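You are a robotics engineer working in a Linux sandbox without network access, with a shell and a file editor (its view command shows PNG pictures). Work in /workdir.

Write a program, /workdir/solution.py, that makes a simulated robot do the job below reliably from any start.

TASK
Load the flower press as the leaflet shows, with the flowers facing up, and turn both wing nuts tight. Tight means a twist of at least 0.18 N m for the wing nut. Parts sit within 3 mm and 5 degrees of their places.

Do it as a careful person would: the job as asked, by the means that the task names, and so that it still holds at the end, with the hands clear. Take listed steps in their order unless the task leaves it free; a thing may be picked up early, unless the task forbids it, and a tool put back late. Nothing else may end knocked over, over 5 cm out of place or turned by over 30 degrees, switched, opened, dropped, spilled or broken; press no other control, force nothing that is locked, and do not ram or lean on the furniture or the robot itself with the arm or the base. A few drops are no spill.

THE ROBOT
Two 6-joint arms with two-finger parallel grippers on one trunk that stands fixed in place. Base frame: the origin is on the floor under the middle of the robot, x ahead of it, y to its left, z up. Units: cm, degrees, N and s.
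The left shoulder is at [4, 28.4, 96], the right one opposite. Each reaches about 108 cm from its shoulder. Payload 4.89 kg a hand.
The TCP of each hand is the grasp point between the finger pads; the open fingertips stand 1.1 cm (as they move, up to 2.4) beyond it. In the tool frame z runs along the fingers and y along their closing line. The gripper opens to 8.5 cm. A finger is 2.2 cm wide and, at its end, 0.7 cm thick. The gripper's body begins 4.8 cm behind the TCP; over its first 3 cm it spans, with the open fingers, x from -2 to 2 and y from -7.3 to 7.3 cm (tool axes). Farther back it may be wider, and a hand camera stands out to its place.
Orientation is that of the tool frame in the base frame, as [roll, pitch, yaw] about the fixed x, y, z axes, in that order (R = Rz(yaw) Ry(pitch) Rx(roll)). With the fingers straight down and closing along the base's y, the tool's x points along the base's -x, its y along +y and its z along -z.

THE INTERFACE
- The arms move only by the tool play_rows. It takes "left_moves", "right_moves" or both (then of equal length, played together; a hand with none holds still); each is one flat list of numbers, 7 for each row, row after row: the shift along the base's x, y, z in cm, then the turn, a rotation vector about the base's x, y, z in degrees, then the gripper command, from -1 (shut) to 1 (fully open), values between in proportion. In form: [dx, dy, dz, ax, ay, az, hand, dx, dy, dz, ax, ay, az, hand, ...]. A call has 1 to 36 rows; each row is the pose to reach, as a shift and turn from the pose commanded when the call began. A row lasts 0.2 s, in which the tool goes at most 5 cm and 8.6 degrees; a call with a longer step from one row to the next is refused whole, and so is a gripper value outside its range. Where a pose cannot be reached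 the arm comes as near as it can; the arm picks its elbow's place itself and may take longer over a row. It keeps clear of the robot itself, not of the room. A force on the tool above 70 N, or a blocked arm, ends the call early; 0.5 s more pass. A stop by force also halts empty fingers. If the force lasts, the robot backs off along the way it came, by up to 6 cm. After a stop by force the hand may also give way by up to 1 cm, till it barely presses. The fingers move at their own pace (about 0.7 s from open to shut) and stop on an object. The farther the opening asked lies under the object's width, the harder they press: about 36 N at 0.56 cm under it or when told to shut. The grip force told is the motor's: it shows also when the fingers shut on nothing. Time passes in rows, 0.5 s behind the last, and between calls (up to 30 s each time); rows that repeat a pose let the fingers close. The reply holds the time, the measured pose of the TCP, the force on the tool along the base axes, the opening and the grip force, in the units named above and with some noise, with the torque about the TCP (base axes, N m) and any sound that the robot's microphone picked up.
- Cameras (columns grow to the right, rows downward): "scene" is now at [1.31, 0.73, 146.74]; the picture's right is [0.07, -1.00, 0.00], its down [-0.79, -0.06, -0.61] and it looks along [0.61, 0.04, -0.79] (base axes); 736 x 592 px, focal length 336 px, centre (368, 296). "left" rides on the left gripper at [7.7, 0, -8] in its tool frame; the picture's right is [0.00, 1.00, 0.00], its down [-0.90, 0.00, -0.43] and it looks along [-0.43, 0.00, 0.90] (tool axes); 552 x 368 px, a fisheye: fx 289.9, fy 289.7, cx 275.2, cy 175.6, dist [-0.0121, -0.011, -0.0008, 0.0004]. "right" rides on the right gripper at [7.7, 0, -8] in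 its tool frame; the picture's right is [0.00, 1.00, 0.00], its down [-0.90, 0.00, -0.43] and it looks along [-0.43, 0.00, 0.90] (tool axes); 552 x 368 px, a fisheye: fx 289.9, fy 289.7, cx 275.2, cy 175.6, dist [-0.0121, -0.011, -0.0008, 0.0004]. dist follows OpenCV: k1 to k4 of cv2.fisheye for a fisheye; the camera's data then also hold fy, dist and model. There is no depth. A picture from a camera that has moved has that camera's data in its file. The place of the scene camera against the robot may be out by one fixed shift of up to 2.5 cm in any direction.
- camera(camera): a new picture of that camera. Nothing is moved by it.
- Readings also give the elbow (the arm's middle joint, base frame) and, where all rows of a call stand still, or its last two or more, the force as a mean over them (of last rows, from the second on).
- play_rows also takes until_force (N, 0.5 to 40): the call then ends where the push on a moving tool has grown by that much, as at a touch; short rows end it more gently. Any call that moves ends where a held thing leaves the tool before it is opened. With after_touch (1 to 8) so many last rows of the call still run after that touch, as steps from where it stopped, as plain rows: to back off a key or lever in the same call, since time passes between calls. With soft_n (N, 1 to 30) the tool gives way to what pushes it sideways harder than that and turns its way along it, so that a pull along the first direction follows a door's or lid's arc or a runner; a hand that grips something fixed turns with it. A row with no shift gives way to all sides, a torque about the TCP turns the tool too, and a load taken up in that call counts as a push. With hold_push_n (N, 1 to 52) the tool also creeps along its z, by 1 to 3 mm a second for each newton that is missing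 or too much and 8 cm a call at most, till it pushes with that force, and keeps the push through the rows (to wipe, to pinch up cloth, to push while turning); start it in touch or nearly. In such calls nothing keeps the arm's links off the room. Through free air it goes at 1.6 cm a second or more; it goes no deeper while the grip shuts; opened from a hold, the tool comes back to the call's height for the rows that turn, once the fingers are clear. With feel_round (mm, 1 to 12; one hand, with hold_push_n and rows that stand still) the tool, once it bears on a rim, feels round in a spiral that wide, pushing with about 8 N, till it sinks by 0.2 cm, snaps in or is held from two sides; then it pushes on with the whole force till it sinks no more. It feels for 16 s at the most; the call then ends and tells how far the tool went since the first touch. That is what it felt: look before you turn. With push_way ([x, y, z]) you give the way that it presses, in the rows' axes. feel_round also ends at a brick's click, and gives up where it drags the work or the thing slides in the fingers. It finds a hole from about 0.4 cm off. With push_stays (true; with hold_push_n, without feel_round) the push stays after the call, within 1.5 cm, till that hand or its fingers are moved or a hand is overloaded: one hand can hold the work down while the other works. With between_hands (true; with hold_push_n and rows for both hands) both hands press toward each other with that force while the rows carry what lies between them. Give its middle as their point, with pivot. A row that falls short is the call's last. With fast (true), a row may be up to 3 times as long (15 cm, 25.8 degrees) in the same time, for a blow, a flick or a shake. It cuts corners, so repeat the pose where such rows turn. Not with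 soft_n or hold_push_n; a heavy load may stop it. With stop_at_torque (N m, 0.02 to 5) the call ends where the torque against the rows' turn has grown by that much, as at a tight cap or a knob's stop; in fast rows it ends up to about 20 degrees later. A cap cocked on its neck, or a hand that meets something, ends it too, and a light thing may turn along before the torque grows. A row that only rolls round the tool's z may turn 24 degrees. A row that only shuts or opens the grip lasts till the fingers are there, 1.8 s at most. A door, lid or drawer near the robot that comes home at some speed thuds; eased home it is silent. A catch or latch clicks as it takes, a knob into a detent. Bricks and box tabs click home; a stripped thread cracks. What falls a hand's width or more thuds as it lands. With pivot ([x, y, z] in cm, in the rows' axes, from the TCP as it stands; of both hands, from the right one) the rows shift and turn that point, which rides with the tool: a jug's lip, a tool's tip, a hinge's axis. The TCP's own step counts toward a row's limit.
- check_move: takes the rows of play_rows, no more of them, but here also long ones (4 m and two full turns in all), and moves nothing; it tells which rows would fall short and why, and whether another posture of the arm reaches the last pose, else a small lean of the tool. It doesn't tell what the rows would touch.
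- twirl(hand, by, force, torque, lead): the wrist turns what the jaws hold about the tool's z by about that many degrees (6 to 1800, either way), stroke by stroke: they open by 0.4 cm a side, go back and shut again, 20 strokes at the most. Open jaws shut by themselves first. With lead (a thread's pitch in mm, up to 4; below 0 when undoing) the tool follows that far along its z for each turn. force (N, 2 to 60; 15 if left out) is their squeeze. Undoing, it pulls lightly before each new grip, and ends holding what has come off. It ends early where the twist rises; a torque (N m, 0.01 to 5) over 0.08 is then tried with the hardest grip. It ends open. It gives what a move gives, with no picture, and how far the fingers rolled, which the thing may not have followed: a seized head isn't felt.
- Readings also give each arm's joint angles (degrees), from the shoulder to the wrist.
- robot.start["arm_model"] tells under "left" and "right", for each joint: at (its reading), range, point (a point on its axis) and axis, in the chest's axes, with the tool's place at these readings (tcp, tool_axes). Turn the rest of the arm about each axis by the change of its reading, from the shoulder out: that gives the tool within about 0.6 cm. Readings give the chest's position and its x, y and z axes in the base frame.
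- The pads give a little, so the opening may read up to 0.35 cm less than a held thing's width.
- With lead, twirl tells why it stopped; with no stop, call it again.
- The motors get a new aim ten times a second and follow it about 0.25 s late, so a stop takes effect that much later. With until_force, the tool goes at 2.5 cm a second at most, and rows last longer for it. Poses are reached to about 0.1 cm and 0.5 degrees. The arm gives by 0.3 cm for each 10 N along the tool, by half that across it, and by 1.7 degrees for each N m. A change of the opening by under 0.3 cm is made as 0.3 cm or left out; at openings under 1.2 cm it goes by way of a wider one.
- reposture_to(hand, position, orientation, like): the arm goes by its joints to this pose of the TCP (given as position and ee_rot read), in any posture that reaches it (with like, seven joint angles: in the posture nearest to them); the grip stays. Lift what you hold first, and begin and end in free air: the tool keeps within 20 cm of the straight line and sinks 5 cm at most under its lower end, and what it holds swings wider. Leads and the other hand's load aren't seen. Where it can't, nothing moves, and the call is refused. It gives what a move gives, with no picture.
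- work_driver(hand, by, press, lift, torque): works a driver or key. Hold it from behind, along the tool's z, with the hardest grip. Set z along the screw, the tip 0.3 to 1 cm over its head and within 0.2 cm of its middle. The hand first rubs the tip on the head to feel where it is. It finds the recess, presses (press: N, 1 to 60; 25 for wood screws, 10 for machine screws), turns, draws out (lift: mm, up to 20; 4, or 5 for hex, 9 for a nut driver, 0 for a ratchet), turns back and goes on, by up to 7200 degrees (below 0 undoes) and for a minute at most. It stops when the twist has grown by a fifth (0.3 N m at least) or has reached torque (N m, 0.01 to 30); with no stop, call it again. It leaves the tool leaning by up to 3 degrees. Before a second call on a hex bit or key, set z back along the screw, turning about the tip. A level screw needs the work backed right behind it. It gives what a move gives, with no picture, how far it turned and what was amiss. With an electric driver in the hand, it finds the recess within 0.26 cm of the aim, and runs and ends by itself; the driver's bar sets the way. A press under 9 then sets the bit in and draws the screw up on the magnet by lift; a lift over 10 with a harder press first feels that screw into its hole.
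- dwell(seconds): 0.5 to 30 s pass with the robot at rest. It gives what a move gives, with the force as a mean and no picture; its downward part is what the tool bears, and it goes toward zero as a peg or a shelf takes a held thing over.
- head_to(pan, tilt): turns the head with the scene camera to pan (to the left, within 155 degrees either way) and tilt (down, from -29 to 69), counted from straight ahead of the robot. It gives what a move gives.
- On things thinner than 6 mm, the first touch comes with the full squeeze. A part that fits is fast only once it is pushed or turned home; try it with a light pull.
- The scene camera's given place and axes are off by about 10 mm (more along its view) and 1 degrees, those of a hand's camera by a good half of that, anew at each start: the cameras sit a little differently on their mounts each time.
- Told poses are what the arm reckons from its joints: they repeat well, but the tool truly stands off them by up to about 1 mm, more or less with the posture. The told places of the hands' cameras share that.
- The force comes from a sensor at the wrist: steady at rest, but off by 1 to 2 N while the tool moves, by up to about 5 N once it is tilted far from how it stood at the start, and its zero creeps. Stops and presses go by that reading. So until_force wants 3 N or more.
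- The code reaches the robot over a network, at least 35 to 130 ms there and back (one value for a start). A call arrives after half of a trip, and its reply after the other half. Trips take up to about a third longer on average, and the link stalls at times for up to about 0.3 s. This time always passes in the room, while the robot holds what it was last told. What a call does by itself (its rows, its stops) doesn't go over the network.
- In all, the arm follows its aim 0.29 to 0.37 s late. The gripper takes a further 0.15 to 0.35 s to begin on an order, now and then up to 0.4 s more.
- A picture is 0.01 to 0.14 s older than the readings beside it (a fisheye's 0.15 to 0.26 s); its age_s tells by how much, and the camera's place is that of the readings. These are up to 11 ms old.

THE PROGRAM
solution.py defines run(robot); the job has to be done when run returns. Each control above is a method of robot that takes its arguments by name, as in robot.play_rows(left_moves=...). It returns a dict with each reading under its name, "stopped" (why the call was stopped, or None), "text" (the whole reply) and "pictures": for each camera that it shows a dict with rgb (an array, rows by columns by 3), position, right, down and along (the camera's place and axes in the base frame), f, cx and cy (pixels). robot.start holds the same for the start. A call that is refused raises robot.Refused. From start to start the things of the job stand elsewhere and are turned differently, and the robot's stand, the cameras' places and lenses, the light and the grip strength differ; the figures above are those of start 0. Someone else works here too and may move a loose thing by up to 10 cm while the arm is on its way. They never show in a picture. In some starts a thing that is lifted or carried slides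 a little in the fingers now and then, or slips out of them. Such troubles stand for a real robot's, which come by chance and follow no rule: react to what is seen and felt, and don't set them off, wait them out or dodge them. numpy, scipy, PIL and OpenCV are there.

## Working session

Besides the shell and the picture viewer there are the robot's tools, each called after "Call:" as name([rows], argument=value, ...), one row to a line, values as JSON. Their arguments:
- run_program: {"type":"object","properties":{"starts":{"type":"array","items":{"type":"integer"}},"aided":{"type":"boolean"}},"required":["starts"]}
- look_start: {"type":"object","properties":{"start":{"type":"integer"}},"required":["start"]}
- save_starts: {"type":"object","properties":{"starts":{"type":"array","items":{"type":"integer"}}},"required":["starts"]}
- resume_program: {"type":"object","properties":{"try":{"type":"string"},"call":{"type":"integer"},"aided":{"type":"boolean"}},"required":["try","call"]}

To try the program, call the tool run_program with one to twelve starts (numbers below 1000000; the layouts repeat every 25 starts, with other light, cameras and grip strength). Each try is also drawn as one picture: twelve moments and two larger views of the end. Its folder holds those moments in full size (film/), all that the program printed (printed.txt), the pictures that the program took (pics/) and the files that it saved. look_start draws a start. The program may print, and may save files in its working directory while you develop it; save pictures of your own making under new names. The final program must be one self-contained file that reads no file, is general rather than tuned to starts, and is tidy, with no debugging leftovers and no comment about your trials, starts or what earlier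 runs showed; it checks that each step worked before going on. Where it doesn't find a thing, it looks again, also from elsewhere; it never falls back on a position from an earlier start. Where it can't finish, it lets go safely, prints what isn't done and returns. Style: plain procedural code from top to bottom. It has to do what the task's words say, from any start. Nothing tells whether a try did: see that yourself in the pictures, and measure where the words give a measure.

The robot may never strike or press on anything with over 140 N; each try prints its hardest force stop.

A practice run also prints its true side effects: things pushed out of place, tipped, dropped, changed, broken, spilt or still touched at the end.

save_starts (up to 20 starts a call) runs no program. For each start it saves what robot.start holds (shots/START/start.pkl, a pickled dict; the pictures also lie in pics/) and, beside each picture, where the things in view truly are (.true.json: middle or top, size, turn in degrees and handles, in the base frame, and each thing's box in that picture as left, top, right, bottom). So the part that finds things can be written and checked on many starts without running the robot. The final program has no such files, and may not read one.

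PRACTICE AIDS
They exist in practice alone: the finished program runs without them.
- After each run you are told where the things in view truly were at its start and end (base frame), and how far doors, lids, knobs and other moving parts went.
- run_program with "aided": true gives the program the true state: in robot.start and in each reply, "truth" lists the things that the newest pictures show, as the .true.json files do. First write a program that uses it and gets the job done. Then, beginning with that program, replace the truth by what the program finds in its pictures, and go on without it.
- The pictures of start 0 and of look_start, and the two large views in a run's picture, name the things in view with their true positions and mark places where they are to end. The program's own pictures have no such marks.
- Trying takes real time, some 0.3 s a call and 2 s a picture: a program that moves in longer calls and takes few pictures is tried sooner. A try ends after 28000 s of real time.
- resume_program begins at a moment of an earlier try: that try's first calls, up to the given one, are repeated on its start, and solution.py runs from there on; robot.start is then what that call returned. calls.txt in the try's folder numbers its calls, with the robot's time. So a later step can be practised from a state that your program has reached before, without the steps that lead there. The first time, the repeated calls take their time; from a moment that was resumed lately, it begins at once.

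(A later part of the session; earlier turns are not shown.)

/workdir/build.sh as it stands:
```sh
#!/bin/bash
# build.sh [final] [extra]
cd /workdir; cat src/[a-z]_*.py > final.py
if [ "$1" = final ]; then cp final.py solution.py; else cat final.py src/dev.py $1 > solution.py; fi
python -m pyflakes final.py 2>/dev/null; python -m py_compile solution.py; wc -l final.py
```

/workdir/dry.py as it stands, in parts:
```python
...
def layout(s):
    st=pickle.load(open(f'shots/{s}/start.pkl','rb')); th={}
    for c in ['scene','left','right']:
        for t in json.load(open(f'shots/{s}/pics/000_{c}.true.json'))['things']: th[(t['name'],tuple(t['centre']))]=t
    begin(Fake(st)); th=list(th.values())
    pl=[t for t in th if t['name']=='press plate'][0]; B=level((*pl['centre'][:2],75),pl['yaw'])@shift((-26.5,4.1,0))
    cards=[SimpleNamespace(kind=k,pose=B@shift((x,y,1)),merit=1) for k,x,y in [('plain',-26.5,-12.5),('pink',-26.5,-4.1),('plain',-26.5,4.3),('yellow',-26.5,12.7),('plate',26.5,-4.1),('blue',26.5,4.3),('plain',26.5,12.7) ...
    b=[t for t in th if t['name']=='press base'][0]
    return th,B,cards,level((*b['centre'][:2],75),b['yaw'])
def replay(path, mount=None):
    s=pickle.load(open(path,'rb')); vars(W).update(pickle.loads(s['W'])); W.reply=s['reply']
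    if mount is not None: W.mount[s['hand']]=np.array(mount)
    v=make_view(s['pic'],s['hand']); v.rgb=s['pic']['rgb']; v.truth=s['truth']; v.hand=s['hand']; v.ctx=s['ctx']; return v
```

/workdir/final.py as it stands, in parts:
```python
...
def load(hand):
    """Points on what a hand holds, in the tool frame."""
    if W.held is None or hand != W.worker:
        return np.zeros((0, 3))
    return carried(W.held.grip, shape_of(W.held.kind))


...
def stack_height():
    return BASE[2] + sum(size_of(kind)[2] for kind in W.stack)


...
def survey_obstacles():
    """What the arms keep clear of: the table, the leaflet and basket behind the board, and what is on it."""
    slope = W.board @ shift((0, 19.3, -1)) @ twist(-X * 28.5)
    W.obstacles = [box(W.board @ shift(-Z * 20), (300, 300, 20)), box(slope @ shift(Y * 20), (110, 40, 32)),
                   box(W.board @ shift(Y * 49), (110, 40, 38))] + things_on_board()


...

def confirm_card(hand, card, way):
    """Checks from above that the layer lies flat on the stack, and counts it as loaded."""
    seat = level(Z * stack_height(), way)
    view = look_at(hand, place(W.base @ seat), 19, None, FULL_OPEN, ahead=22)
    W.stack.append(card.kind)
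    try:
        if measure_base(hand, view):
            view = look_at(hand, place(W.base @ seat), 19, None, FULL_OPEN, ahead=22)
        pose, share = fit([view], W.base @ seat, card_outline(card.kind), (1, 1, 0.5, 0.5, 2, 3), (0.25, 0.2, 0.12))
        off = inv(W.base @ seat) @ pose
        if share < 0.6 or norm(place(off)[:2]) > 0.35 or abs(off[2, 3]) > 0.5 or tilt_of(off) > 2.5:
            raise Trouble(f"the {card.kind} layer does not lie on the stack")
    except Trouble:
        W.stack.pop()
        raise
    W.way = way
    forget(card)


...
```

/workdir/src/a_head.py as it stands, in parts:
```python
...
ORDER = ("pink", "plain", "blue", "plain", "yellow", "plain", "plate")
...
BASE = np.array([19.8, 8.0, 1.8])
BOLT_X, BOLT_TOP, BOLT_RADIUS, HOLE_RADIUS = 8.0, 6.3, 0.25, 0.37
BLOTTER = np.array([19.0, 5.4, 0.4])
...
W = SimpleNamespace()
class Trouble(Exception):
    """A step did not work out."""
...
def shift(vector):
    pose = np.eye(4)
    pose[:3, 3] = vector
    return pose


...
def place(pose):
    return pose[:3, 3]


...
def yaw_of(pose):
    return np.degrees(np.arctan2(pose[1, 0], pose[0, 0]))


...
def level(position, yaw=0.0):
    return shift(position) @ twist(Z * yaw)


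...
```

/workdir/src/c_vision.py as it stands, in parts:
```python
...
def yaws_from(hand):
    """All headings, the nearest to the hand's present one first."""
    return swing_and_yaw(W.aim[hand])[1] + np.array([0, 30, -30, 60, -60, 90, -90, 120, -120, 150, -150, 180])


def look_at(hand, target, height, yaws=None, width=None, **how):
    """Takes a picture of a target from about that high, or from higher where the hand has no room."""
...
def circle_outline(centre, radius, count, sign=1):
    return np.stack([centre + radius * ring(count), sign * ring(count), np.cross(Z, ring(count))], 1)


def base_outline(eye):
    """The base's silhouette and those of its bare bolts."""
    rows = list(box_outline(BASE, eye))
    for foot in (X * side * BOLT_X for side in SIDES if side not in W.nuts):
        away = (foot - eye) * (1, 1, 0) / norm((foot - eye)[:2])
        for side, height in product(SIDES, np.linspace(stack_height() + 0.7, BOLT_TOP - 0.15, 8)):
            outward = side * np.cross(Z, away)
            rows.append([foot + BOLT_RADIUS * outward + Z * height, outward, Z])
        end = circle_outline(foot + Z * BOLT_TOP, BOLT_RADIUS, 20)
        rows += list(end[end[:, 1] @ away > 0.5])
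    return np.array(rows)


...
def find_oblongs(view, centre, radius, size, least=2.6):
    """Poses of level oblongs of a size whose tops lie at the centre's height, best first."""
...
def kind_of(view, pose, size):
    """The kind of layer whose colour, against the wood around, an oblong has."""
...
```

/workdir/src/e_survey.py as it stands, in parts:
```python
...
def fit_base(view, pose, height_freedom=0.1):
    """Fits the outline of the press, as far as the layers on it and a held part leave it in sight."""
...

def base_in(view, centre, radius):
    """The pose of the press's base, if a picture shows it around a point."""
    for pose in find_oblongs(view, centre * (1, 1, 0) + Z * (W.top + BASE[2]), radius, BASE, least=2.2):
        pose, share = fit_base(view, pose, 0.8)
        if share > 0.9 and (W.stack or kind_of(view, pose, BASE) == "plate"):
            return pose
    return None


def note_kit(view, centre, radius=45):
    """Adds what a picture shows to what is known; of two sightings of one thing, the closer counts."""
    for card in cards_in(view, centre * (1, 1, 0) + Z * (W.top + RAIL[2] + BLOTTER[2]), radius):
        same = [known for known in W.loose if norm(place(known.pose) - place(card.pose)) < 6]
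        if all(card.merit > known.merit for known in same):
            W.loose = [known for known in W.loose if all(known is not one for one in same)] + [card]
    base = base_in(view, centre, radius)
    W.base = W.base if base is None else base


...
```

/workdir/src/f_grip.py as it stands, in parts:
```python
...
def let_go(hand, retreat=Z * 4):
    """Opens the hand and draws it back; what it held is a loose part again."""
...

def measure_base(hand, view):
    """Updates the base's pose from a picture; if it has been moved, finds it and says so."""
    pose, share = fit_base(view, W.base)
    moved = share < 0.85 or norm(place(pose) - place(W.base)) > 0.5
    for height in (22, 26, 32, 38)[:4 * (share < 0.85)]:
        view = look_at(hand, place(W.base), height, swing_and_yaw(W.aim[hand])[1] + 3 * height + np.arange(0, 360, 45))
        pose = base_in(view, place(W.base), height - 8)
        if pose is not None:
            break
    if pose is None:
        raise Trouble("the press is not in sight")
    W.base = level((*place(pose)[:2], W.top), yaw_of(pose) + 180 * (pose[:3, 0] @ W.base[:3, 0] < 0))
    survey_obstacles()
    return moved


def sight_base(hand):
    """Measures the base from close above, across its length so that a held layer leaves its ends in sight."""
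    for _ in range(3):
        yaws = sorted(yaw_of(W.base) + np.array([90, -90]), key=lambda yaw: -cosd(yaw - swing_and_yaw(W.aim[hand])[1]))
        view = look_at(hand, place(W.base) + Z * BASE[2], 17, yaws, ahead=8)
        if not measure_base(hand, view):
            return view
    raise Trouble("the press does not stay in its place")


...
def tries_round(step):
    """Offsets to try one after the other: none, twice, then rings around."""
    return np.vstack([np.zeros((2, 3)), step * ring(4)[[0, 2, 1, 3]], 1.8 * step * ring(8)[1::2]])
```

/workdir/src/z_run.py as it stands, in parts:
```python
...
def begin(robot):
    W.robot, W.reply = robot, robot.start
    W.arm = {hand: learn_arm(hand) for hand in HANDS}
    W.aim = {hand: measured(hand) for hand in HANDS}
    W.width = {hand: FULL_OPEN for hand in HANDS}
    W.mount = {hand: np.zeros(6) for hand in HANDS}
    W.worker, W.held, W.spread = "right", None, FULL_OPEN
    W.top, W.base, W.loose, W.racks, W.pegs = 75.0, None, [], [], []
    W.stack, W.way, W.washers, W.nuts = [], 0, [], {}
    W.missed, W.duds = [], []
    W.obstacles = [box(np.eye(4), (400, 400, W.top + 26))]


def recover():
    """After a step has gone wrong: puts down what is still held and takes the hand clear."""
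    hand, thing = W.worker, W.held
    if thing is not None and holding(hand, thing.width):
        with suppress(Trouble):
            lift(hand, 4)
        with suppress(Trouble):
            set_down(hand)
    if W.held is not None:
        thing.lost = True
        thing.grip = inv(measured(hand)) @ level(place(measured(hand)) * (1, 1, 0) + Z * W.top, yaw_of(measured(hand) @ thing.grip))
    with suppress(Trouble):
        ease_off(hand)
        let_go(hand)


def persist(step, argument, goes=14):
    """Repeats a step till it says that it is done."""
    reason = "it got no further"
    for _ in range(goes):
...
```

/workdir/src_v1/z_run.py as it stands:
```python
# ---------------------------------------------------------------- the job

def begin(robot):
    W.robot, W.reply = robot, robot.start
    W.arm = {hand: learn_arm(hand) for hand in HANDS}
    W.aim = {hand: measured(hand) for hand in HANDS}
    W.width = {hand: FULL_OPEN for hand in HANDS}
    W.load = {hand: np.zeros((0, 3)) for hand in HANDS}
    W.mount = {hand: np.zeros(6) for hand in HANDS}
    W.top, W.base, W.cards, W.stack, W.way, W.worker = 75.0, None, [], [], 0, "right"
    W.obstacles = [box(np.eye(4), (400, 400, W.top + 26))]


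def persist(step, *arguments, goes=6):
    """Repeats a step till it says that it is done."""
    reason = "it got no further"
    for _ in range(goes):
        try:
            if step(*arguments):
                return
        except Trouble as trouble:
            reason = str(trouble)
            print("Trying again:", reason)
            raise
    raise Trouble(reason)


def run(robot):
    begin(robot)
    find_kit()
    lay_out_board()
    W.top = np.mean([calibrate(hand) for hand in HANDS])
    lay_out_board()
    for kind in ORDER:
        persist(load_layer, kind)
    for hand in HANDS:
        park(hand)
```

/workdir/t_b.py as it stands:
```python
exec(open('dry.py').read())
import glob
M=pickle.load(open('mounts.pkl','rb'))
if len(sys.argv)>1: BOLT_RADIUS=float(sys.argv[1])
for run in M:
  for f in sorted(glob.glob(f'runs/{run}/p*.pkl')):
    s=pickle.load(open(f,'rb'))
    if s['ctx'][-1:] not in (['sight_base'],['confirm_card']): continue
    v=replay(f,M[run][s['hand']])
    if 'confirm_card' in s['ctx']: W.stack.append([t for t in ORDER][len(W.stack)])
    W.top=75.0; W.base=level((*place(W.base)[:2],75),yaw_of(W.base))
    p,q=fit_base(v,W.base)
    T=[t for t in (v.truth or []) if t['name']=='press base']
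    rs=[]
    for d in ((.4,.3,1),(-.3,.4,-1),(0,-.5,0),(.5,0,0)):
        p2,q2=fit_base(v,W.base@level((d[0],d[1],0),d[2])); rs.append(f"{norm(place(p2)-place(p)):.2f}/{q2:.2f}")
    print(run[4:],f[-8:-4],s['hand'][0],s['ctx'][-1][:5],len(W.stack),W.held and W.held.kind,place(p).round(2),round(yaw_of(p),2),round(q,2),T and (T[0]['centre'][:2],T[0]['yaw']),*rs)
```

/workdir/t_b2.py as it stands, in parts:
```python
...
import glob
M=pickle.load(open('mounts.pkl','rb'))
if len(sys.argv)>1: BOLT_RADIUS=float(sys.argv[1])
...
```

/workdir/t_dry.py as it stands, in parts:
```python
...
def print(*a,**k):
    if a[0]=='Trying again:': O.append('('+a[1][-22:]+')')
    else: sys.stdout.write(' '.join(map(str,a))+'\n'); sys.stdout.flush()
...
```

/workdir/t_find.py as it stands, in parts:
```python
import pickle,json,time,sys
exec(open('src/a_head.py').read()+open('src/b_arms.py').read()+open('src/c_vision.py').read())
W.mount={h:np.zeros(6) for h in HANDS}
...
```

View /workdir/m.png

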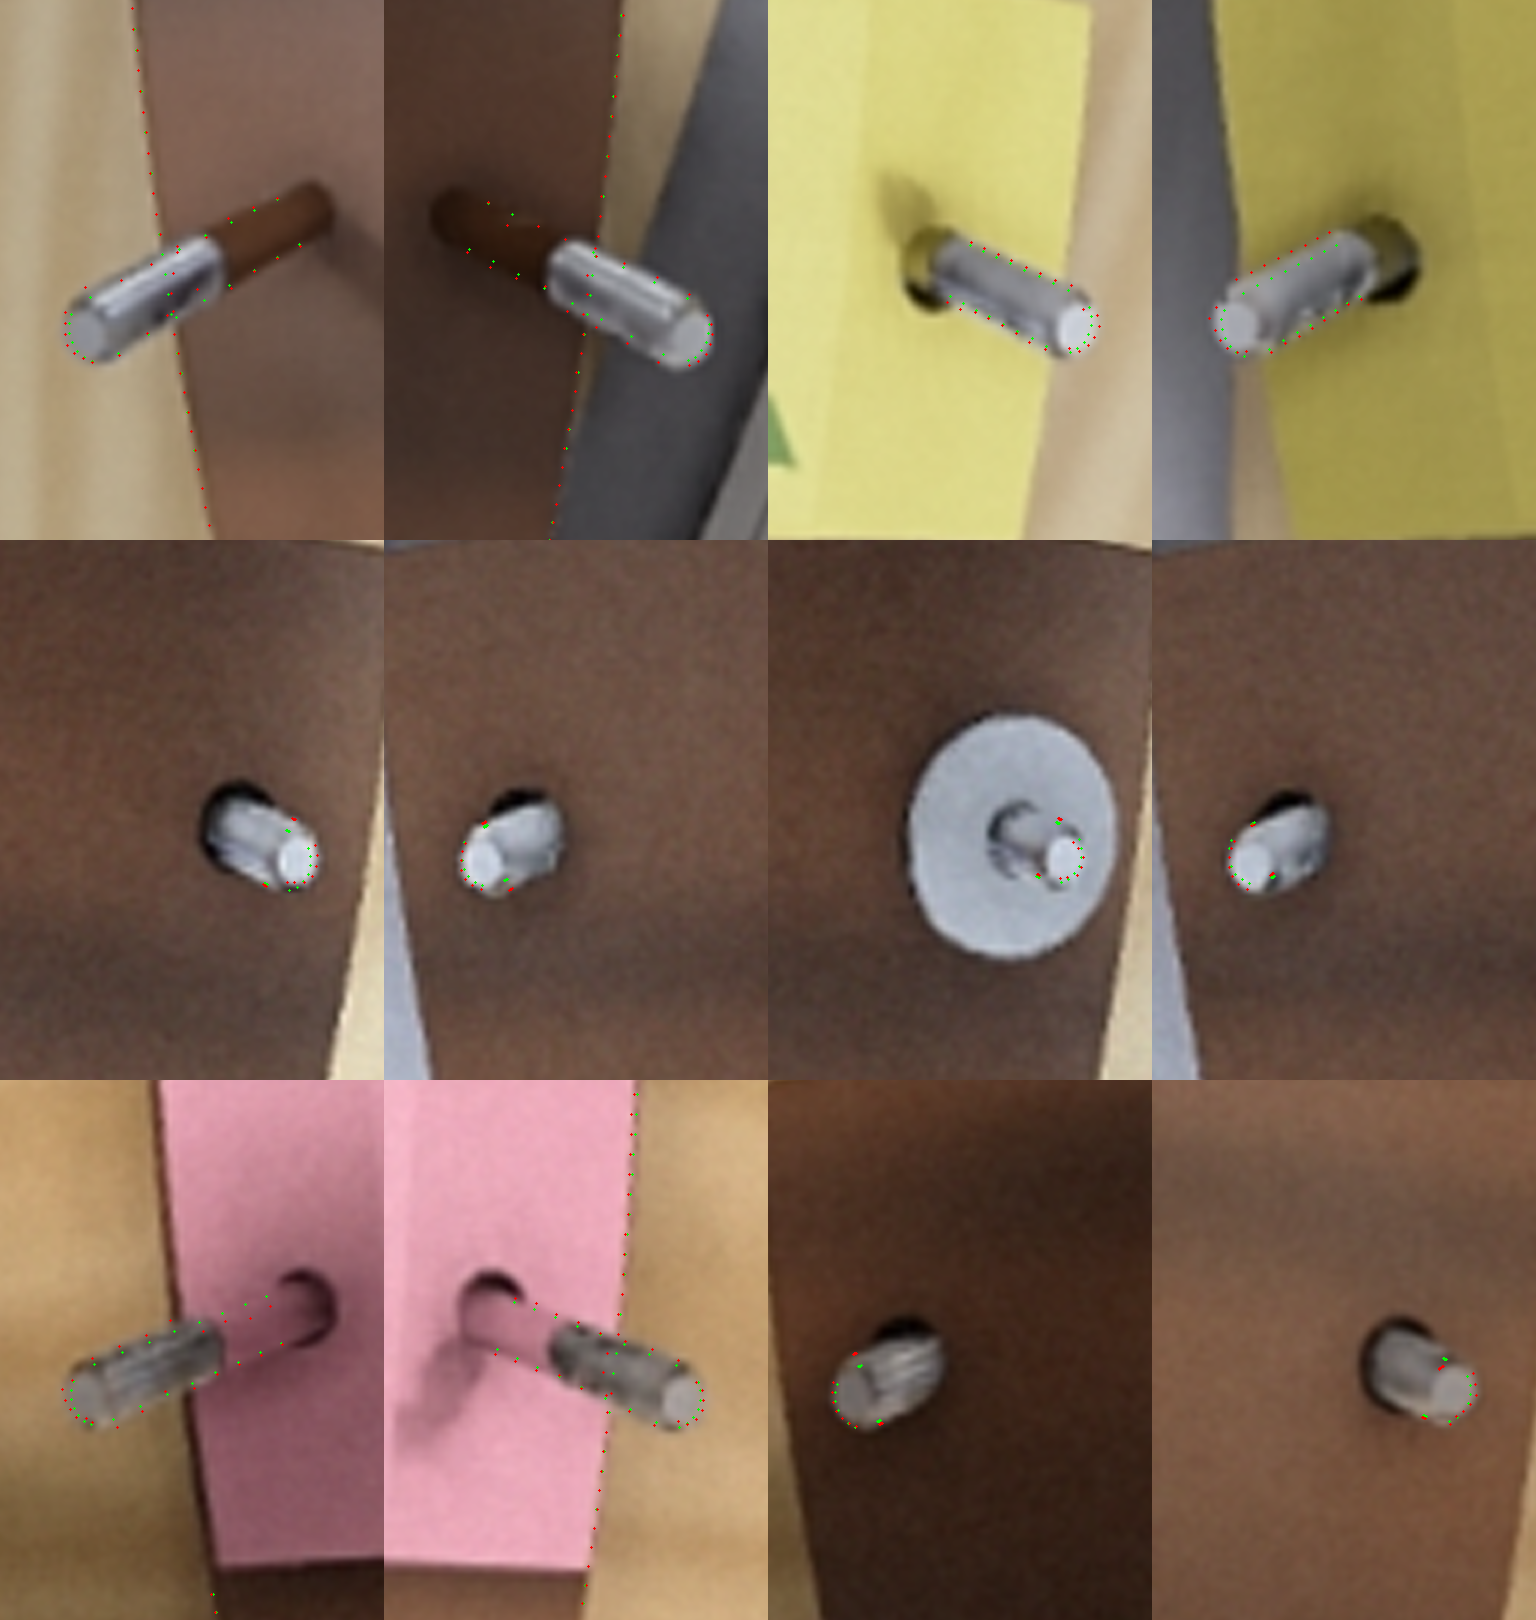

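```bash
cd /workdir; python - <<'E'
s=open('src/a_head.py').read()
s=s.replace("8.0, 6.3, 0.25, 0.37","8.0, 6.3, 0.29, 0.37")
open('src/a_head.py','w').write(s)
s=open('src/c_vision.py').read()
s=s.replace("np.linspace(stack_height() + 0.7, BOLT_TOP - 0.15, 8)","np.linspace(max(stack_height() + 0.5, 4.3), BOLT_TOP - 0.2, 6)")
s=s.replace("circle_outline(foot + Z * BOLT_TOP, BOLT_RADIUS, 20)","circle_outline(foot + Z * (BOLT_TOP - 0.08), BOLT_RADIUS, 20)")
open('src/c_vision.py','w').write(s)
E
./build.sh; python t_b.py | cut -c1-150 | awk 'NR<20 || NR>40'
```

```text
1734 final.py
start1 p020 l sight 0 pink [67.68 16.7  74.92] 59.0 0.92 ([67.7, 16.6], -121.0) 0.00/0.92 0.00/0.92 0.00/0.92 0.01/0.92
start1 p021 l sight 0 pink [67.69 16.71 74.9 ] 59.04 0.89 ([67.7, 16.6], -121.0) 0.00/0.89 0.00/0.89 0.00/0.89 0.00/0.89
start1 p022 l sight 0 pink [67.7  16.71 74.92] 59.03 0.96 ([67.7, 16.6], -121.0) 0.00/0.96 0.00/0.95 0.00/0.96 0.00/0.95
start1 p023 l sight 0 pink [67.67 16.7  74.91] 59.06 0.89 ([67.7, 16.6], -121.0) 0.00/0.89 0.00/0.90 0.00/0.89 0.00/0.88
start1 p025 l confi 1 None [67.67 16.69 74.97] 59.06 0.9 ([67.7, 16.6], -121.0) 0.00/0.90 0.03/0.86 0.01/0.90 0.00/0.90
start1 p027 l sight 1 plain [67.66 16.68 74.92] 59.11 0.9 ([67.7, 16.6], -121.0) 0.00/0.88 0.00/0.92 0.00/0.90 0.00/0.87
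start1 p028 l sight 1 plain [67.66 16.67 74.9 ] 59.16 0.87 ([67.7, 16.6], -121.0) 0.00/0.85 0.00/0.88 0.01/0.77 0.00/0.87
start1 p030 l confi 2 None [67.65 16.67 74.97] 59.05 0.94 ([67.7, 16.6], -121.0) 0.01/0.93 0.00/0.93 0.01/0.92 0.00/0.92
start1 p032 r sight 2 blue [67.63 16.56 75.01] 59.02 0.92 ([67.7, 16.6], -121.0) 0.00/0.95 0.00/0.94 0.00/0.95 0.01/0.94
start1 p034 r confi 3 None [67.66 16.52 75.  ] 58.95 0.87 ([67.7, 16.6], -121.0) 0.01/0.88 0.05/0.86 0.01/0.87 0.02/0.86
start1 p036 l sight 3 plain [67.68 16.71 74.98] 59.11 0.95 ([67.7, 16.6], -121.0) 0.01/0.95 0.00/0.94 0.00/0.95 0.00/0.95
start1 p037 l sight 3 plain [67.65 16.69 74.94] 59.09 0.89 ([67.7, 16.6], -121.0) 0.00/0.89 0.22/0.48 0.01/0.89 0.00/0.89
start1 p039 l sight 3 plain [67.64 16.64 74.94] 59.17 0.85 ([67.6, 16.6], -121.0) 0.00/0.85 0.26/0.47 0.00/0.86 0.00/0.85
start1 p041 l confi 4 None [67.63 16.67 74.93] 59.05 0.86 ([67.6, 16.6], -121.0) 0.00/0.86 0.03/0.88 0.00/0.85 0.00/0.86
start1 p043 l sight 4 yellow [67.62 16.7  74.96] 59.08 0.95 ([67.6, 16.6], -121.0) 0.00/0.91 0.00/0.90 0.00/0.93 0.00/0.91
start1 p044 l sight 4 yellow [67.61 16.63 74.95] 59.01 0.85 ([67.6, 16.6], -121.0) 0.00/0.86 0.25/0.45 0.01/0.89 0.00/0.89
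start1 p046 l confi 5 None [67.62 16.66 74.99] 59.05 0.95 ([67.6, 16.6], -121.0) 0.00/0.95 0.00/0.94 0.01/0.94 0.04/0.94
start1 p049 l sight 5 plain [67.62 16.68 74.93] 59.07 0.87 ([67.6, 16.6], -121.0) 0.00/0.87 0.00/0.86 0.00/0.86 0.00/0.87
start1 p051 l sight 5 plain [67.58 16.68 74.92] 59.05 0.86 ([67.6, 16.6], -121.0) 0.00/0.86 0.00/0.87 0.01/0.83 0.00/0.86
start1 p113 l sight 5 plain [67.65 16.72 74.95] 58.94 0.91 ([67.6, 16.6], -121.0) 0.00/0.94 0.00/0.94 0.00/0.92 0.00/0.92
start1 p114 l sight 5 plain [67.66 16.7  74.94] 58.92 0.92 ([67.6, 16.6], -121.0) 0.00/0.88 0.01/0.92 0.00/0.92 0.00/0.91
start1 p116 l confi 6 None [67.69 16.72 74.88] 58.91 0.9 ([67.6, 16.6], -121.0) 0.00/0.91 0.06/0.89 0.00/0.90 0.00/0.91
start1 p118 r sight 6 plate [67.59 16.54 74.98] 58.88 0.95 ([67.6, 16.6], -121.0) 0.00/0.95 0.00/0.95 0.00/0.95 0.00/0.95
start1 p120 r confi 7 None [67.65 16.55 75.03] 58.87 0.92 ([67.6, 16.6], -121.0) 0.01/0.93 0.02/0.97 0.03/0.92 0.01/0.93
start1 p124 r sight 7 washer [67.62 16.52 74.94] 58.89 1.0 ([67.6, 16.6], -121.0) 0.35/0.79 0.01/1.00 0.01/1.00 0.31/0.80
start1 p125 r sight 7 washer [67.6  16.52 74.95] 58.91 0.78 ([67.6, 16.6], -121.0) 0.01/0.79 0.01/0.80 0.00/0.79 0.03/0.79
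start1 p134 r sight 7 washer [67.63 16.53 74.93] 58.92 0.91 ([67.6, 16.6], -121.0) 0.35/0.67 0.02/0.96 0.02/0.95 0.45/0.67
start1 p135 r sight 7 washer [67.67 16.51 74.97] 59.0 0.76 ([67.6, 16.6], -121.0) 0.01/0.72 0.01/0.73 0.00/0.72 0.66/0.71
start18 p020 r sight 0 pink [ 49.05 -37.98  74.9 ] 89.79 0.92 ([49.0, -38.0], -90.0) 0.00/0.92 0.17/0.77 0.00/0.92 0.00/0.92
start18 p022 r confi 1 None [ 49.08 -37.95  75.  ] 89.6 0.86 ([49.0, -38.0], -90.0) 0.04/0.88 0.00/0.87 0.00/0.86 0.02/0.89
start18 p024 r sight 1 plain [ 49.05 -37.95  74.91] 89.75 0.89 ([49.0, -38.0], -90.0) 0.01/0.93 0.01/0.98 0.00/0.89 0.01/0.88
start18 p026 r confi 2 None [ 49.08 -37.92  74.92] 89.69 0.8 ([49.0, -38.0], -90.0) 0.00/0.81 0.06/0.83 0.01/0.81 0.01/0.81
start18 p028 r sight 2 blue [ 49.05 -37.96  74.93] 89.71 0.95 ([49.0, -38.0], -90.0) 0.00/0.94 0.00/0.94 0.00/0.95 0.00/0.95
start18 p030 r confi 3 None [ 49.07 -37.96  74.95] 89.72 0.87 ([49.0, -38.0], -90.0) 0.02/0.82 0.03/0.87 0.00/0.87 0.09/0.83
start18 p040 r sight 3 plain [ 49.05 -37.93  74.92] 89.81 0.93 ([49.0, -38.0], -90.0) 0.00/0.93 0.00/0.93 0.00/0.93 0.00/0.93
start18 p041 r sight 3 plain [ 49.02 -37.9   74.91] 89.74 0.98 ([49.0, -38.0], -90.0) 0.00/0.97 0.00/0.97 0.00/0.97 0.00/0.97
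start18 p043 r confi 4 None [ 49.07 -37.94  74.94] 89.66 0.8 ([49.0, -38.0], -90.0) 0.01/0.80 0.02/0.91 0.00/0.80 0.00/0.80
start18 p045 r sight 4 yellow [ 48.99 -37.93  74.94] 89.64 0.93 ([49.0, -38.0], -90.0) 0.00/0.91 0.00/0.93 0.00/0.91 0.00/0.91
start18 p047 r confi 5 None [ 49.07 -37.89  74.97] 89.76 0.98 ([49.0, -37.9], -90.0) 0.00/0.96 0.01/0.97 0.01/0.95 0.00/0.96
start18 p049 r sight 5 plain [ 49.03 -37.89  74.9 ] 89.68 0.99 ([49.0, -37.9], -90.0) 0.00/0.99 0.02/0.95 0.00/1.00 0.00/0.99
start18 p050 r sight 5 plain [ 49.04 -37.85  74.92] 89.76 0.93 ([49.0, -37.9], -90.0) 0.00/0.93 0.00/0.93 0.00/0.93 0.00/0.93
start18 p052 r confi 6 None [ 49.08 -37.88  74.9 ] 89.66 0.85 ([49.0, -37.9], -90.0) 0.00/0.86 0.03/0.87 0.00/0.86 0.00/0.85
start18 p054 r sight 6 plate [ 49.01 -37.87  74.97] 89.68 0.83 ([49.0, -37.9], -90.0) 0.01/0.83 0.00/0.85 0.15/0.46 0.00/0.83
start18 p056 r confi 7 None [ 49.03 -37.91  74.96] 89.71 0.86 ([49.0, -37.9], -90.0) 0.01/0.89 0.02/0.86 0.01/0.86 0.01/0.89
start18 p060 r sight 7 washer [ 49.04 -37.9   74.91] 89.74 0.91 ([49.0, -37.9], -90.0) 0.00/0.90 0.00/0.91 0.00/0.91 0.00/0.91
start18 p065 r sight 7 washer [ 49.03 -37.89  74.91] 89.67 0.96 ([49.0, -37.9], -90.0) 0.00/0.96 0.00/0.95 0.00/0.96 0.00/0.95
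start18 p074 r sight 7 nut [ 49.03 -37.85  74.9 ] 89.67 0.9 ([49.0, -37.9], -90.0) 0.00/0.89 0.00/0.90 0.00/0.90 0.00/0.89
start18 p084 r sight 7 nut [ 48.99 -37.72  74.89] 89.66 0.87 ([48.9, -37.8], -90.0) 0.01/0.82 0.01/0.90 0.00/0.90 0.01/0.85
start18 p085 r sight 7 None [ 48.98 -37.67  74.89] 89.38 1.0 ([48.9, -37.7], -90.0) 0.00/1.00 0.01/1.00 0.00/1.00 0.00/1.00
start18 p086 r sight 7 None [ 48.97 -37.63  74.91] 87.98 1.0 ([48.9, -37.7], -92.0) 0.00/1.00 0.00/1.00 0.01/1.00 0.00/1.00
start18 p087 r sight 7 None [ 49.04 -37.69  74.91] 86.98 1.0 ([49.0, -37.7], -93.0) 0.00/1.00 0.01/1.00 0.01/1.00 0.01/1.00
```

```bash
cd /workdir; python - <<'E'
s=open('src/e_survey.py').read()
a=s.index('def base_in'); b=s.index('def note_kit')
s=s[:a]+'''def base_near(view, pose, height_freedom=0.1):
    """The best fit of the press from first guesses round a pose."""
    best = pose, -1.0
    for aside in tries_round(0.45)[1:6]:
        if best[1] < 0.9:
            best = max(best, fit_base(view, pose @ shift(aside), height_freedom), key=lambda found: found[1])
    return best


def base_in(view, centre, radius):
    """The pose of the press's base, if a picture shows it around a point."""
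    size = np.append((BLOTTER if W.stack else BASE)[:2], stack_height())
    for guess in find_oblongs(view, centre * (1, 1, 0) + Z * (W.top + size[2]), radius, size, least=2.2):
        pose, share = base_near(view, guess, 0.3 if W.stack else 0.8)
        if share > 0.75 and (W.stack or kind_of(view, pose, BASE) == "plate"):
            return pose
    return None


'''+s[b:]
open('src/e_survey.py','w').write(s)
s=open('src/f_grip.py').read()
a=s.index('def measure_base'); b=s.index('def sight_base')
s=s[:a]+'''def note_base(pose):
    """Takes over a measured pose, keeping the base's way round."""
    W.base = level((*place(pose)[:2], W.top), yaw_of(pose) + 180 * (pose[:3, 0] @ W.base[:3, 0] < 0))
    W.astray = False
    survey_obstacles()


def search_base(hand):
    """Looks from higher and higher up for the press, which is not where it was."""
    for height in (24, 28, 34, 40):
        with suppress(Trouble):
            pose = base_in(look_at(hand, place(W.base), height, yaws_from(hand) + 70), place(W.base), height - 8)
            if pose is not None:
                return note_base(pose)
    raise Trouble("the press is not in sight")


def measure_base(hand, view):
    """Updates the base's pose from a picture; if it has been moved, finds it and says so."""
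    before = W.base
    pose, share = base_near(view, W.base)
    W.astray = share < 0.7
    if not W.astray:
        note_base(pose)
    elif W.held is not None and W.held.kind in ORDER:
        raise Trouble("the press is not at its place")
    else:
        search_base(hand)
    return share < 0.7 or norm(place(W.base) - place(before)) > 0.5


'''+s[b:]
open('src/f_grip.py','w').write(s)
s=open('src/z_run.py').read()
s=s.replace("W.top, W.base, W.loose, W.racks, W.pegs = 75.0, None, [], [], []","W.top, W.base, W.astray = 75.0, None, False\n    W.loose, W.racks, W.pegs = [], [], []")
s=s.replace('''        let_go(hand)


def persist''','''        let_go(hand)
        if W.astray:
            search_base(hand)


def persist''')
open('src/z_run.py','w').write(s)
E
./build.sh; cat t_find.py; cat > t_b3.py <<'E'
exec(open('dry.py').read())
import glob
M=pickle.load(open('mounts.pkl','rb'))
for run in M:
  for f in sorted(glob.glob(f'runs/{run}/p*.pkl')):
    s=pickle.load(open(f,'rb'))
    if s['ctx'][-1:] not in (['measure_base'],['confirm_card'],['survey']): continue
    v=replay(f,M[run][s['hand']] if s['ctx'][-1]!='survey' else None)
    if s['ctx'][-1]=='confirm_card': W.stack.append([t for t in ORDER][len(W.stack)])
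    T=[t for t in (v.truth or []) if t['name']=='press base']
    if not T: continue
    t0=time.time(); c=np.array(T[0]['centre'])+(5,4,0); p=base_in(v,c,18)
    print(run[4:],f[-8:-4],s['hand'][0],s['ctx'][-1][:5],len(W.stack),W.held and W.held.kind,None if p is None else (place(p).round(2),round(yaw_of(p),2),round(fit_base(v,p)[1],2)),T[0]['centre'][:2],T[0]['yaw'],round(time.time()-t0,1))
E
python t_b3.py
```

```text
1762 final.py
import pickle,json,time,sys
exec(open('src/a_head.py').read()+open('src/b_arms.py').read()+open('src/c_vision.py').read())
W.mount={h:np.zeros(6) for h in HANDS}
for s in range(int(sys.argv[1]),int(sys.argv[2])):
    st=pickle.load(open(f'shots/{s}/start.pkl','rb')); W.reply=st
    th={}
    for c in ['scene','left','right']:
        for t in json.load(open(f'shots/{s}/pics/000_{c}.true.json'))['things']:
            if any(k in t['name'] for k in('blotter','press p','press b')): th[tuple(t['centre'])]=t
    for h in HANDS:
        t0=time.time(); v=make_view(st['pictures'][h],h); c=place(v.pose)*[1,1,0]+[12,0,76.4]
        o=''
        for size,cz in((BLOTTER,0),(BASE,0.4)):
          for f in find_oblongs(v,c+Z*cz,35,size):
            k=kind_of(f.tint)
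            if size is BASE and k!='plate': continue
            t=min(th.values(),key=lambda t:norm(t['centre'][:2]-place(f.pose)[:2])); d=norm(t['centre'][:2]-place(f.pose)[:2])
            p,q=fit([v],f.pose,card_outline(k) if size is BLOTTER else base_outline,(2,2,0.7,2,2,5))
            name='base' if size is BASE else k
            ok=d<1.8 and name and name in t['name']
            o+=f" {name}{'' if ok else '!!'+t['name'][:9].replace(' ','')+f'/{d:.0f}'}({f.score:.1f},{q:.2f})"
        print(s,h[0],f'{time.time()-t0:.1f}',o)
        if s==0:
            im=st['pictures'][h]['rgb'].copy(); im[np.isnan(v.tint[...,0])]//=np.array([1,3,3],np.uint8); im[np.isnan(v.tint[...,0]),0]|=64; cv2.imwrite(f'm{h}.png',im[::-1,::-1,::-1])
start1 p001 l surve 0 None (array([67.81, 16.78, 75.78]), np.float64(58.98), np.float64(0.97)) [67.7, 16.6] -121.0 0.4
start1 p002 r surve 0 None (array([67.56, 16.4 , 74.36]), np.float64(58.93), np.float64(0.94)) [67.7, 16.6] -121.0 0.3
start1 p025 l confi 1 None (array([67.68, 16.69, 74.91]), np.float64(59.07), np.float64(0.9)) [67.7, 16.6] -121.0 0.3
start1 p030 l confi 2 None (array([67.65, 16.67, 74.96]), np.float64(59.05), np.float64(0.95)) [67.7, 16.6] -121.0 0.4
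start1 p034 r confi 3 None (array([67.67, 16.52, 74.94]), np.float64(58.96), np.float64(0.88)) [67.7, 16.6] -121.0 0.4
start1 p041 l confi 4 None (array([67.64, 16.68, 74.83]), np.float64(59.03), np.float64(0.85)) [67.6, 16.6] -121.0 0.5
start1 p046 l confi 5 None (array([67.63, 16.67, 74.96]), np.float64(59.05), np.float64(0.95)) [67.6, 16.6] -121.0 0.4
start1 p052 l measu 5 plain None [67.6, 16.6] -121.0 0.3
start1 p053 l measu 5 plain None [67.6, 16.6] -121.0 1.4
start1 p054 l measu 5 plain None [67.6, 16.6] -121.0 0.3
start1 p055 l measu 5 plain None [67.6, 16.6] -121.0 1.1
start1 p061 l measu 5 plain None [67.6, 16.6] -121.0 0.5
start1 p062 l measu 5 plain (array([67.64, 16.65, 74.85]), np.float64(58.75), np.float64(1.0)) [67.6, 16.6] -121.0 1.3
start1 p063 l measu 5 plain None [67.6, 16.6] -121.0 0.5
start1 p064 l measu 5 plain None [67.6, 16.6] -121.0 1.4
start1 p068 l measu 5 plain None [67.6, 16.6] -121.0 0.5
start1 p069 l measu 5 plain (array([67.6 , 16.65, 74.89]), np.float64(58.74), np.float64(1.0)) [67.6, 16.6] -121.0 1.6
start1 p070 l measu 5 plain None [67.6, 16.6] -121.0 0.4
start1 p071 l measu 5 plain None [67.6, 16.6] -121.0 1.3
start1 p077 l measu 5 plain None [67.6, 16.6] -121.0 0.5
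start1 p078 l measu 5 plain (array([67.62, 16.67, 74.88]), np.float64(58.72), np.float64(0.97)) [67.6, 16.6] -121.0 1.3
start1 p079 l measu 5 plain None [67.6, 16.6] -121.0 0.5
start1 p080 l measu 5 plain None [67.6, 16.6] -121.0 1.2
start1 p084 l measu 5 plain None [67.6, 16.6] -121.0 0.4
start1 p085 l measu 5 plain None [67.6, 16.6] -121.0 1.4
start1 p086 l measu 5 plain None [67.6, 16.6] -121.0 0.4
start1 p087 l measu 5 plain None [67.6, 16.6] -121.0 1.2
start1 p091 l measu 5 plain None [67.6, 16.6] -121.0 0.5
start1 p092 l measu 5 plain None [67.6, 16.6] -121.0 1.4
start1 p093 l measu 5 plain None [67.6, 16.6] -121.0 0.4
start1 p094 l measu 5 plain None [67.6, 16.6] -121.0 1.1
start1 p099 l measu 5 plain None [67.6, 16.6] -121.0 0.4
start1 p100 l measu 5 plain (array([67.63, 16.64, 74.89]), np.float64(58.73), np.float64(1.0)) [67.6, 16.6] -121.0 1.3
start1 p101 l measu 5 plain None [67.6, 16.6] -121.0 0.3
start1 p102 l measu 5 plain None [67.6, 16.6] -121.0 1.2
start1 p106 l measu 5 plain None [67.6, 16.6] -121.0 0.4
start1 p107 l measu 5 plain (array([67.65, 16.66, 74.87]), np.float64(58.7), np.float64(1.0)) [67.6, 16.6] -121.0 1.1
start1 p108 l measu 5 plain None [67.6, 16.6] -121.0 0.4
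start1 p109 l measu 5 plain None [67.6, 16.6] -121.0 1.2
start1 p116 l confi 6 None (array([67.7 , 16.73, 74.85]), np.float64(58.91), np.float64(0.9)) [67.6, 16.6] -121.0 0.4
start1 p120 r confi 7 None None [67.6, 16.6] -121.0 2.1
start18 p001 l surve 0 None (array([ 50.57, -38.49,  73.14]), np.float64(90.37), np.float64(0.95)) [49.0, -38.0] -90.0 0.3
start18 p002 r surve 0 None (array([ 48.82, -38.81,  75.26]), np.float64(89.89), np.float64(0.91)) [49.0, -38.0] -90.0 0.3
start18 p022 r confi 1 None (array([ 49.08, -37.95,  74.93]), np.float64(89.6), np.float64(0.87)) [49.0, -38.0] -90.0 0.4
start18 p026 r confi 2 None (array([ 49.08, -37.96,  74.93]), np.float64(89.68), np.float64(0.8)) [49.0, -38.0] -90.0 0.3
start18 p030 r confi 3 None (array([ 49.07, -37.96,  74.87]), np.float64(89.71), np.float64(0.87)) [49.0, -38.0] -90.0 0.5
start18 p043 r confi 4 None (array([ 49.07, -37.94,  74.91]), np.float64(89.66), np.float64(0.8)) [49.0, -38.0] -90.0 0.4
start18 p047 r confi 5 None (array([ 49.07, -37.89,  74.91]), np.float64(89.77), np.float64(0.96)) [49.0, -37.9] -90.0 0.3
start18 p052 r confi 6 None (array([ 49.08, -37.85,  74.82]), np.float64(89.69), np.float64(0.85)) [49.0, -37.9] -90.0 0.4
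start18 p056 r confi 7 None None [49.0, -37.9] -90.0 3.0
```

```bash
cd /workdir; python - <<'E'
s=open('src/e_survey.py').read()
a=s.index('def base_in'); b=s.index('def note_kit')
s=s[:a]+'''def base_in(view, centre, radius):
    """The pose of the press's base, if a picture shows it, or the layer on top of it, around a point."""
    for size in [BASE] + [np.append(BLOTTER[:2], stack_height())] * bool(W.stack):
        for guess in find_oblongs(view, centre * (1, 1, 0) + Z * (W.top + size[2]), radius, size, least=2.2):
            pose, share = base_near(view, guess, 0.3 if W.stack else 0.8)
            if share > 0.78 and (W.stack or kind_of(view, pose, BASE) == "plate"):
                return pose
    return None


'''+s[b:]
open('src/e_survey.py','w').write(s)
E
./build.sh; sed -i "s/('measure_base'\],\[//; s/\['measure_base'\],//" t_b3.py; python t_b3.py
```

```text
1762 final.py
start1 p001 l surve 0 None (array([67.81, 16.78, 75.78]), np.float64(58.98), np.float64(0.97)) [67.7, 16.6] -121.0 0.4
start1 p002 r surve 0 None (array([67.56, 16.4 , 74.36]), np.float64(58.93), np.float64(0.94)) [67.7, 16.6] -121.0 0.3
start1 p025 l confi 1 None (array([67.68, 16.69, 74.91]), np.float64(59.08), np.float64(0.9)) [67.7, 16.6] -121.0 0.4
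start1 p030 l confi 2 None (array([67.65, 16.67, 74.95]), np.float64(59.04), np.float64(0.95)) [67.7, 16.6] -121.0 0.3
start1 p034 r confi 3 None (array([67.67, 16.52, 74.94]), np.float64(58.96), np.float64(0.87)) [67.7, 16.6] -121.0 0.3
start1 p041 l confi 4 None (array([67.61, 16.63, 74.91]), np.float64(59.07), np.float64(0.86)) [67.6, 16.6] -121.0 0.4
start1 p046 l confi 5 None (array([67.63, 16.67, 74.95]), np.float64(59.05), np.float64(0.95)) [67.6, 16.6] -121.0 0.4
start1 p116 l confi 6 None (array([67.7 , 16.73, 74.82]), np.float64(58.92), np.float64(0.9)) [67.6, 16.6] -121.0 0.6
start1 p120 r confi 7 None (array([67.65, 16.55, 74.95]), np.float64(58.86), np.float64(0.93)) [67.6, 16.6] -121.0 0.3
start18 p001 l surve 0 None (array([ 50.57, -38.49,  73.14]), np.float64(90.37), np.float64(0.95)) [49.0, -38.0] -90.0 0.3
start18 p002 r surve 0 None (array([ 48.82, -38.81,  75.26]), np.float64(89.89), np.float64(0.91)) [49.0, -38.0] -90.0 0.4
start18 p022 r confi 1 None (array([ 49.08, -37.95,  74.94]), np.float64(89.6), np.float64(0.86)) [49.0, -38.0] -90.0 0.4
start18 p026 r confi 2 None (array([ 49.08, -37.97,  74.93]), np.float64(89.69), np.float64(0.79)) [49.0, -38.0] -90.0 0.4
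start18 p030 r confi 3 None (array([ 49.06, -41.43,  74.81]), np.float64(89.71), np.float64(0.74)) [49.0, -38.0] -90.0 0.8
start18 p043 r confi 4 None (array([ 49.07, -37.94,  74.89]), np.float64(89.66), np.float64(0.8)) [49.0, -38.0] -90.0 0.5
start18 p047 r confi 5 None (array([ 49.07, -37.89,  74.91]), np.float64(89.76), np.float64(0.95)) [49.0, -37.9] -90.0 0.5
start18 p052 r confi 6 None (array([ 49.08, -37.92,  74.97]), np.float64(89.67), np.float64(0.84)) [49.0, -37.9] -90.0 0.5
start18 p056 r confi 7 None (array([ 49.03, -37.91,  74.95]), np.float64(89.71), np.float64(0.86)) [49.0, -37.9] -90.0 0.5
```

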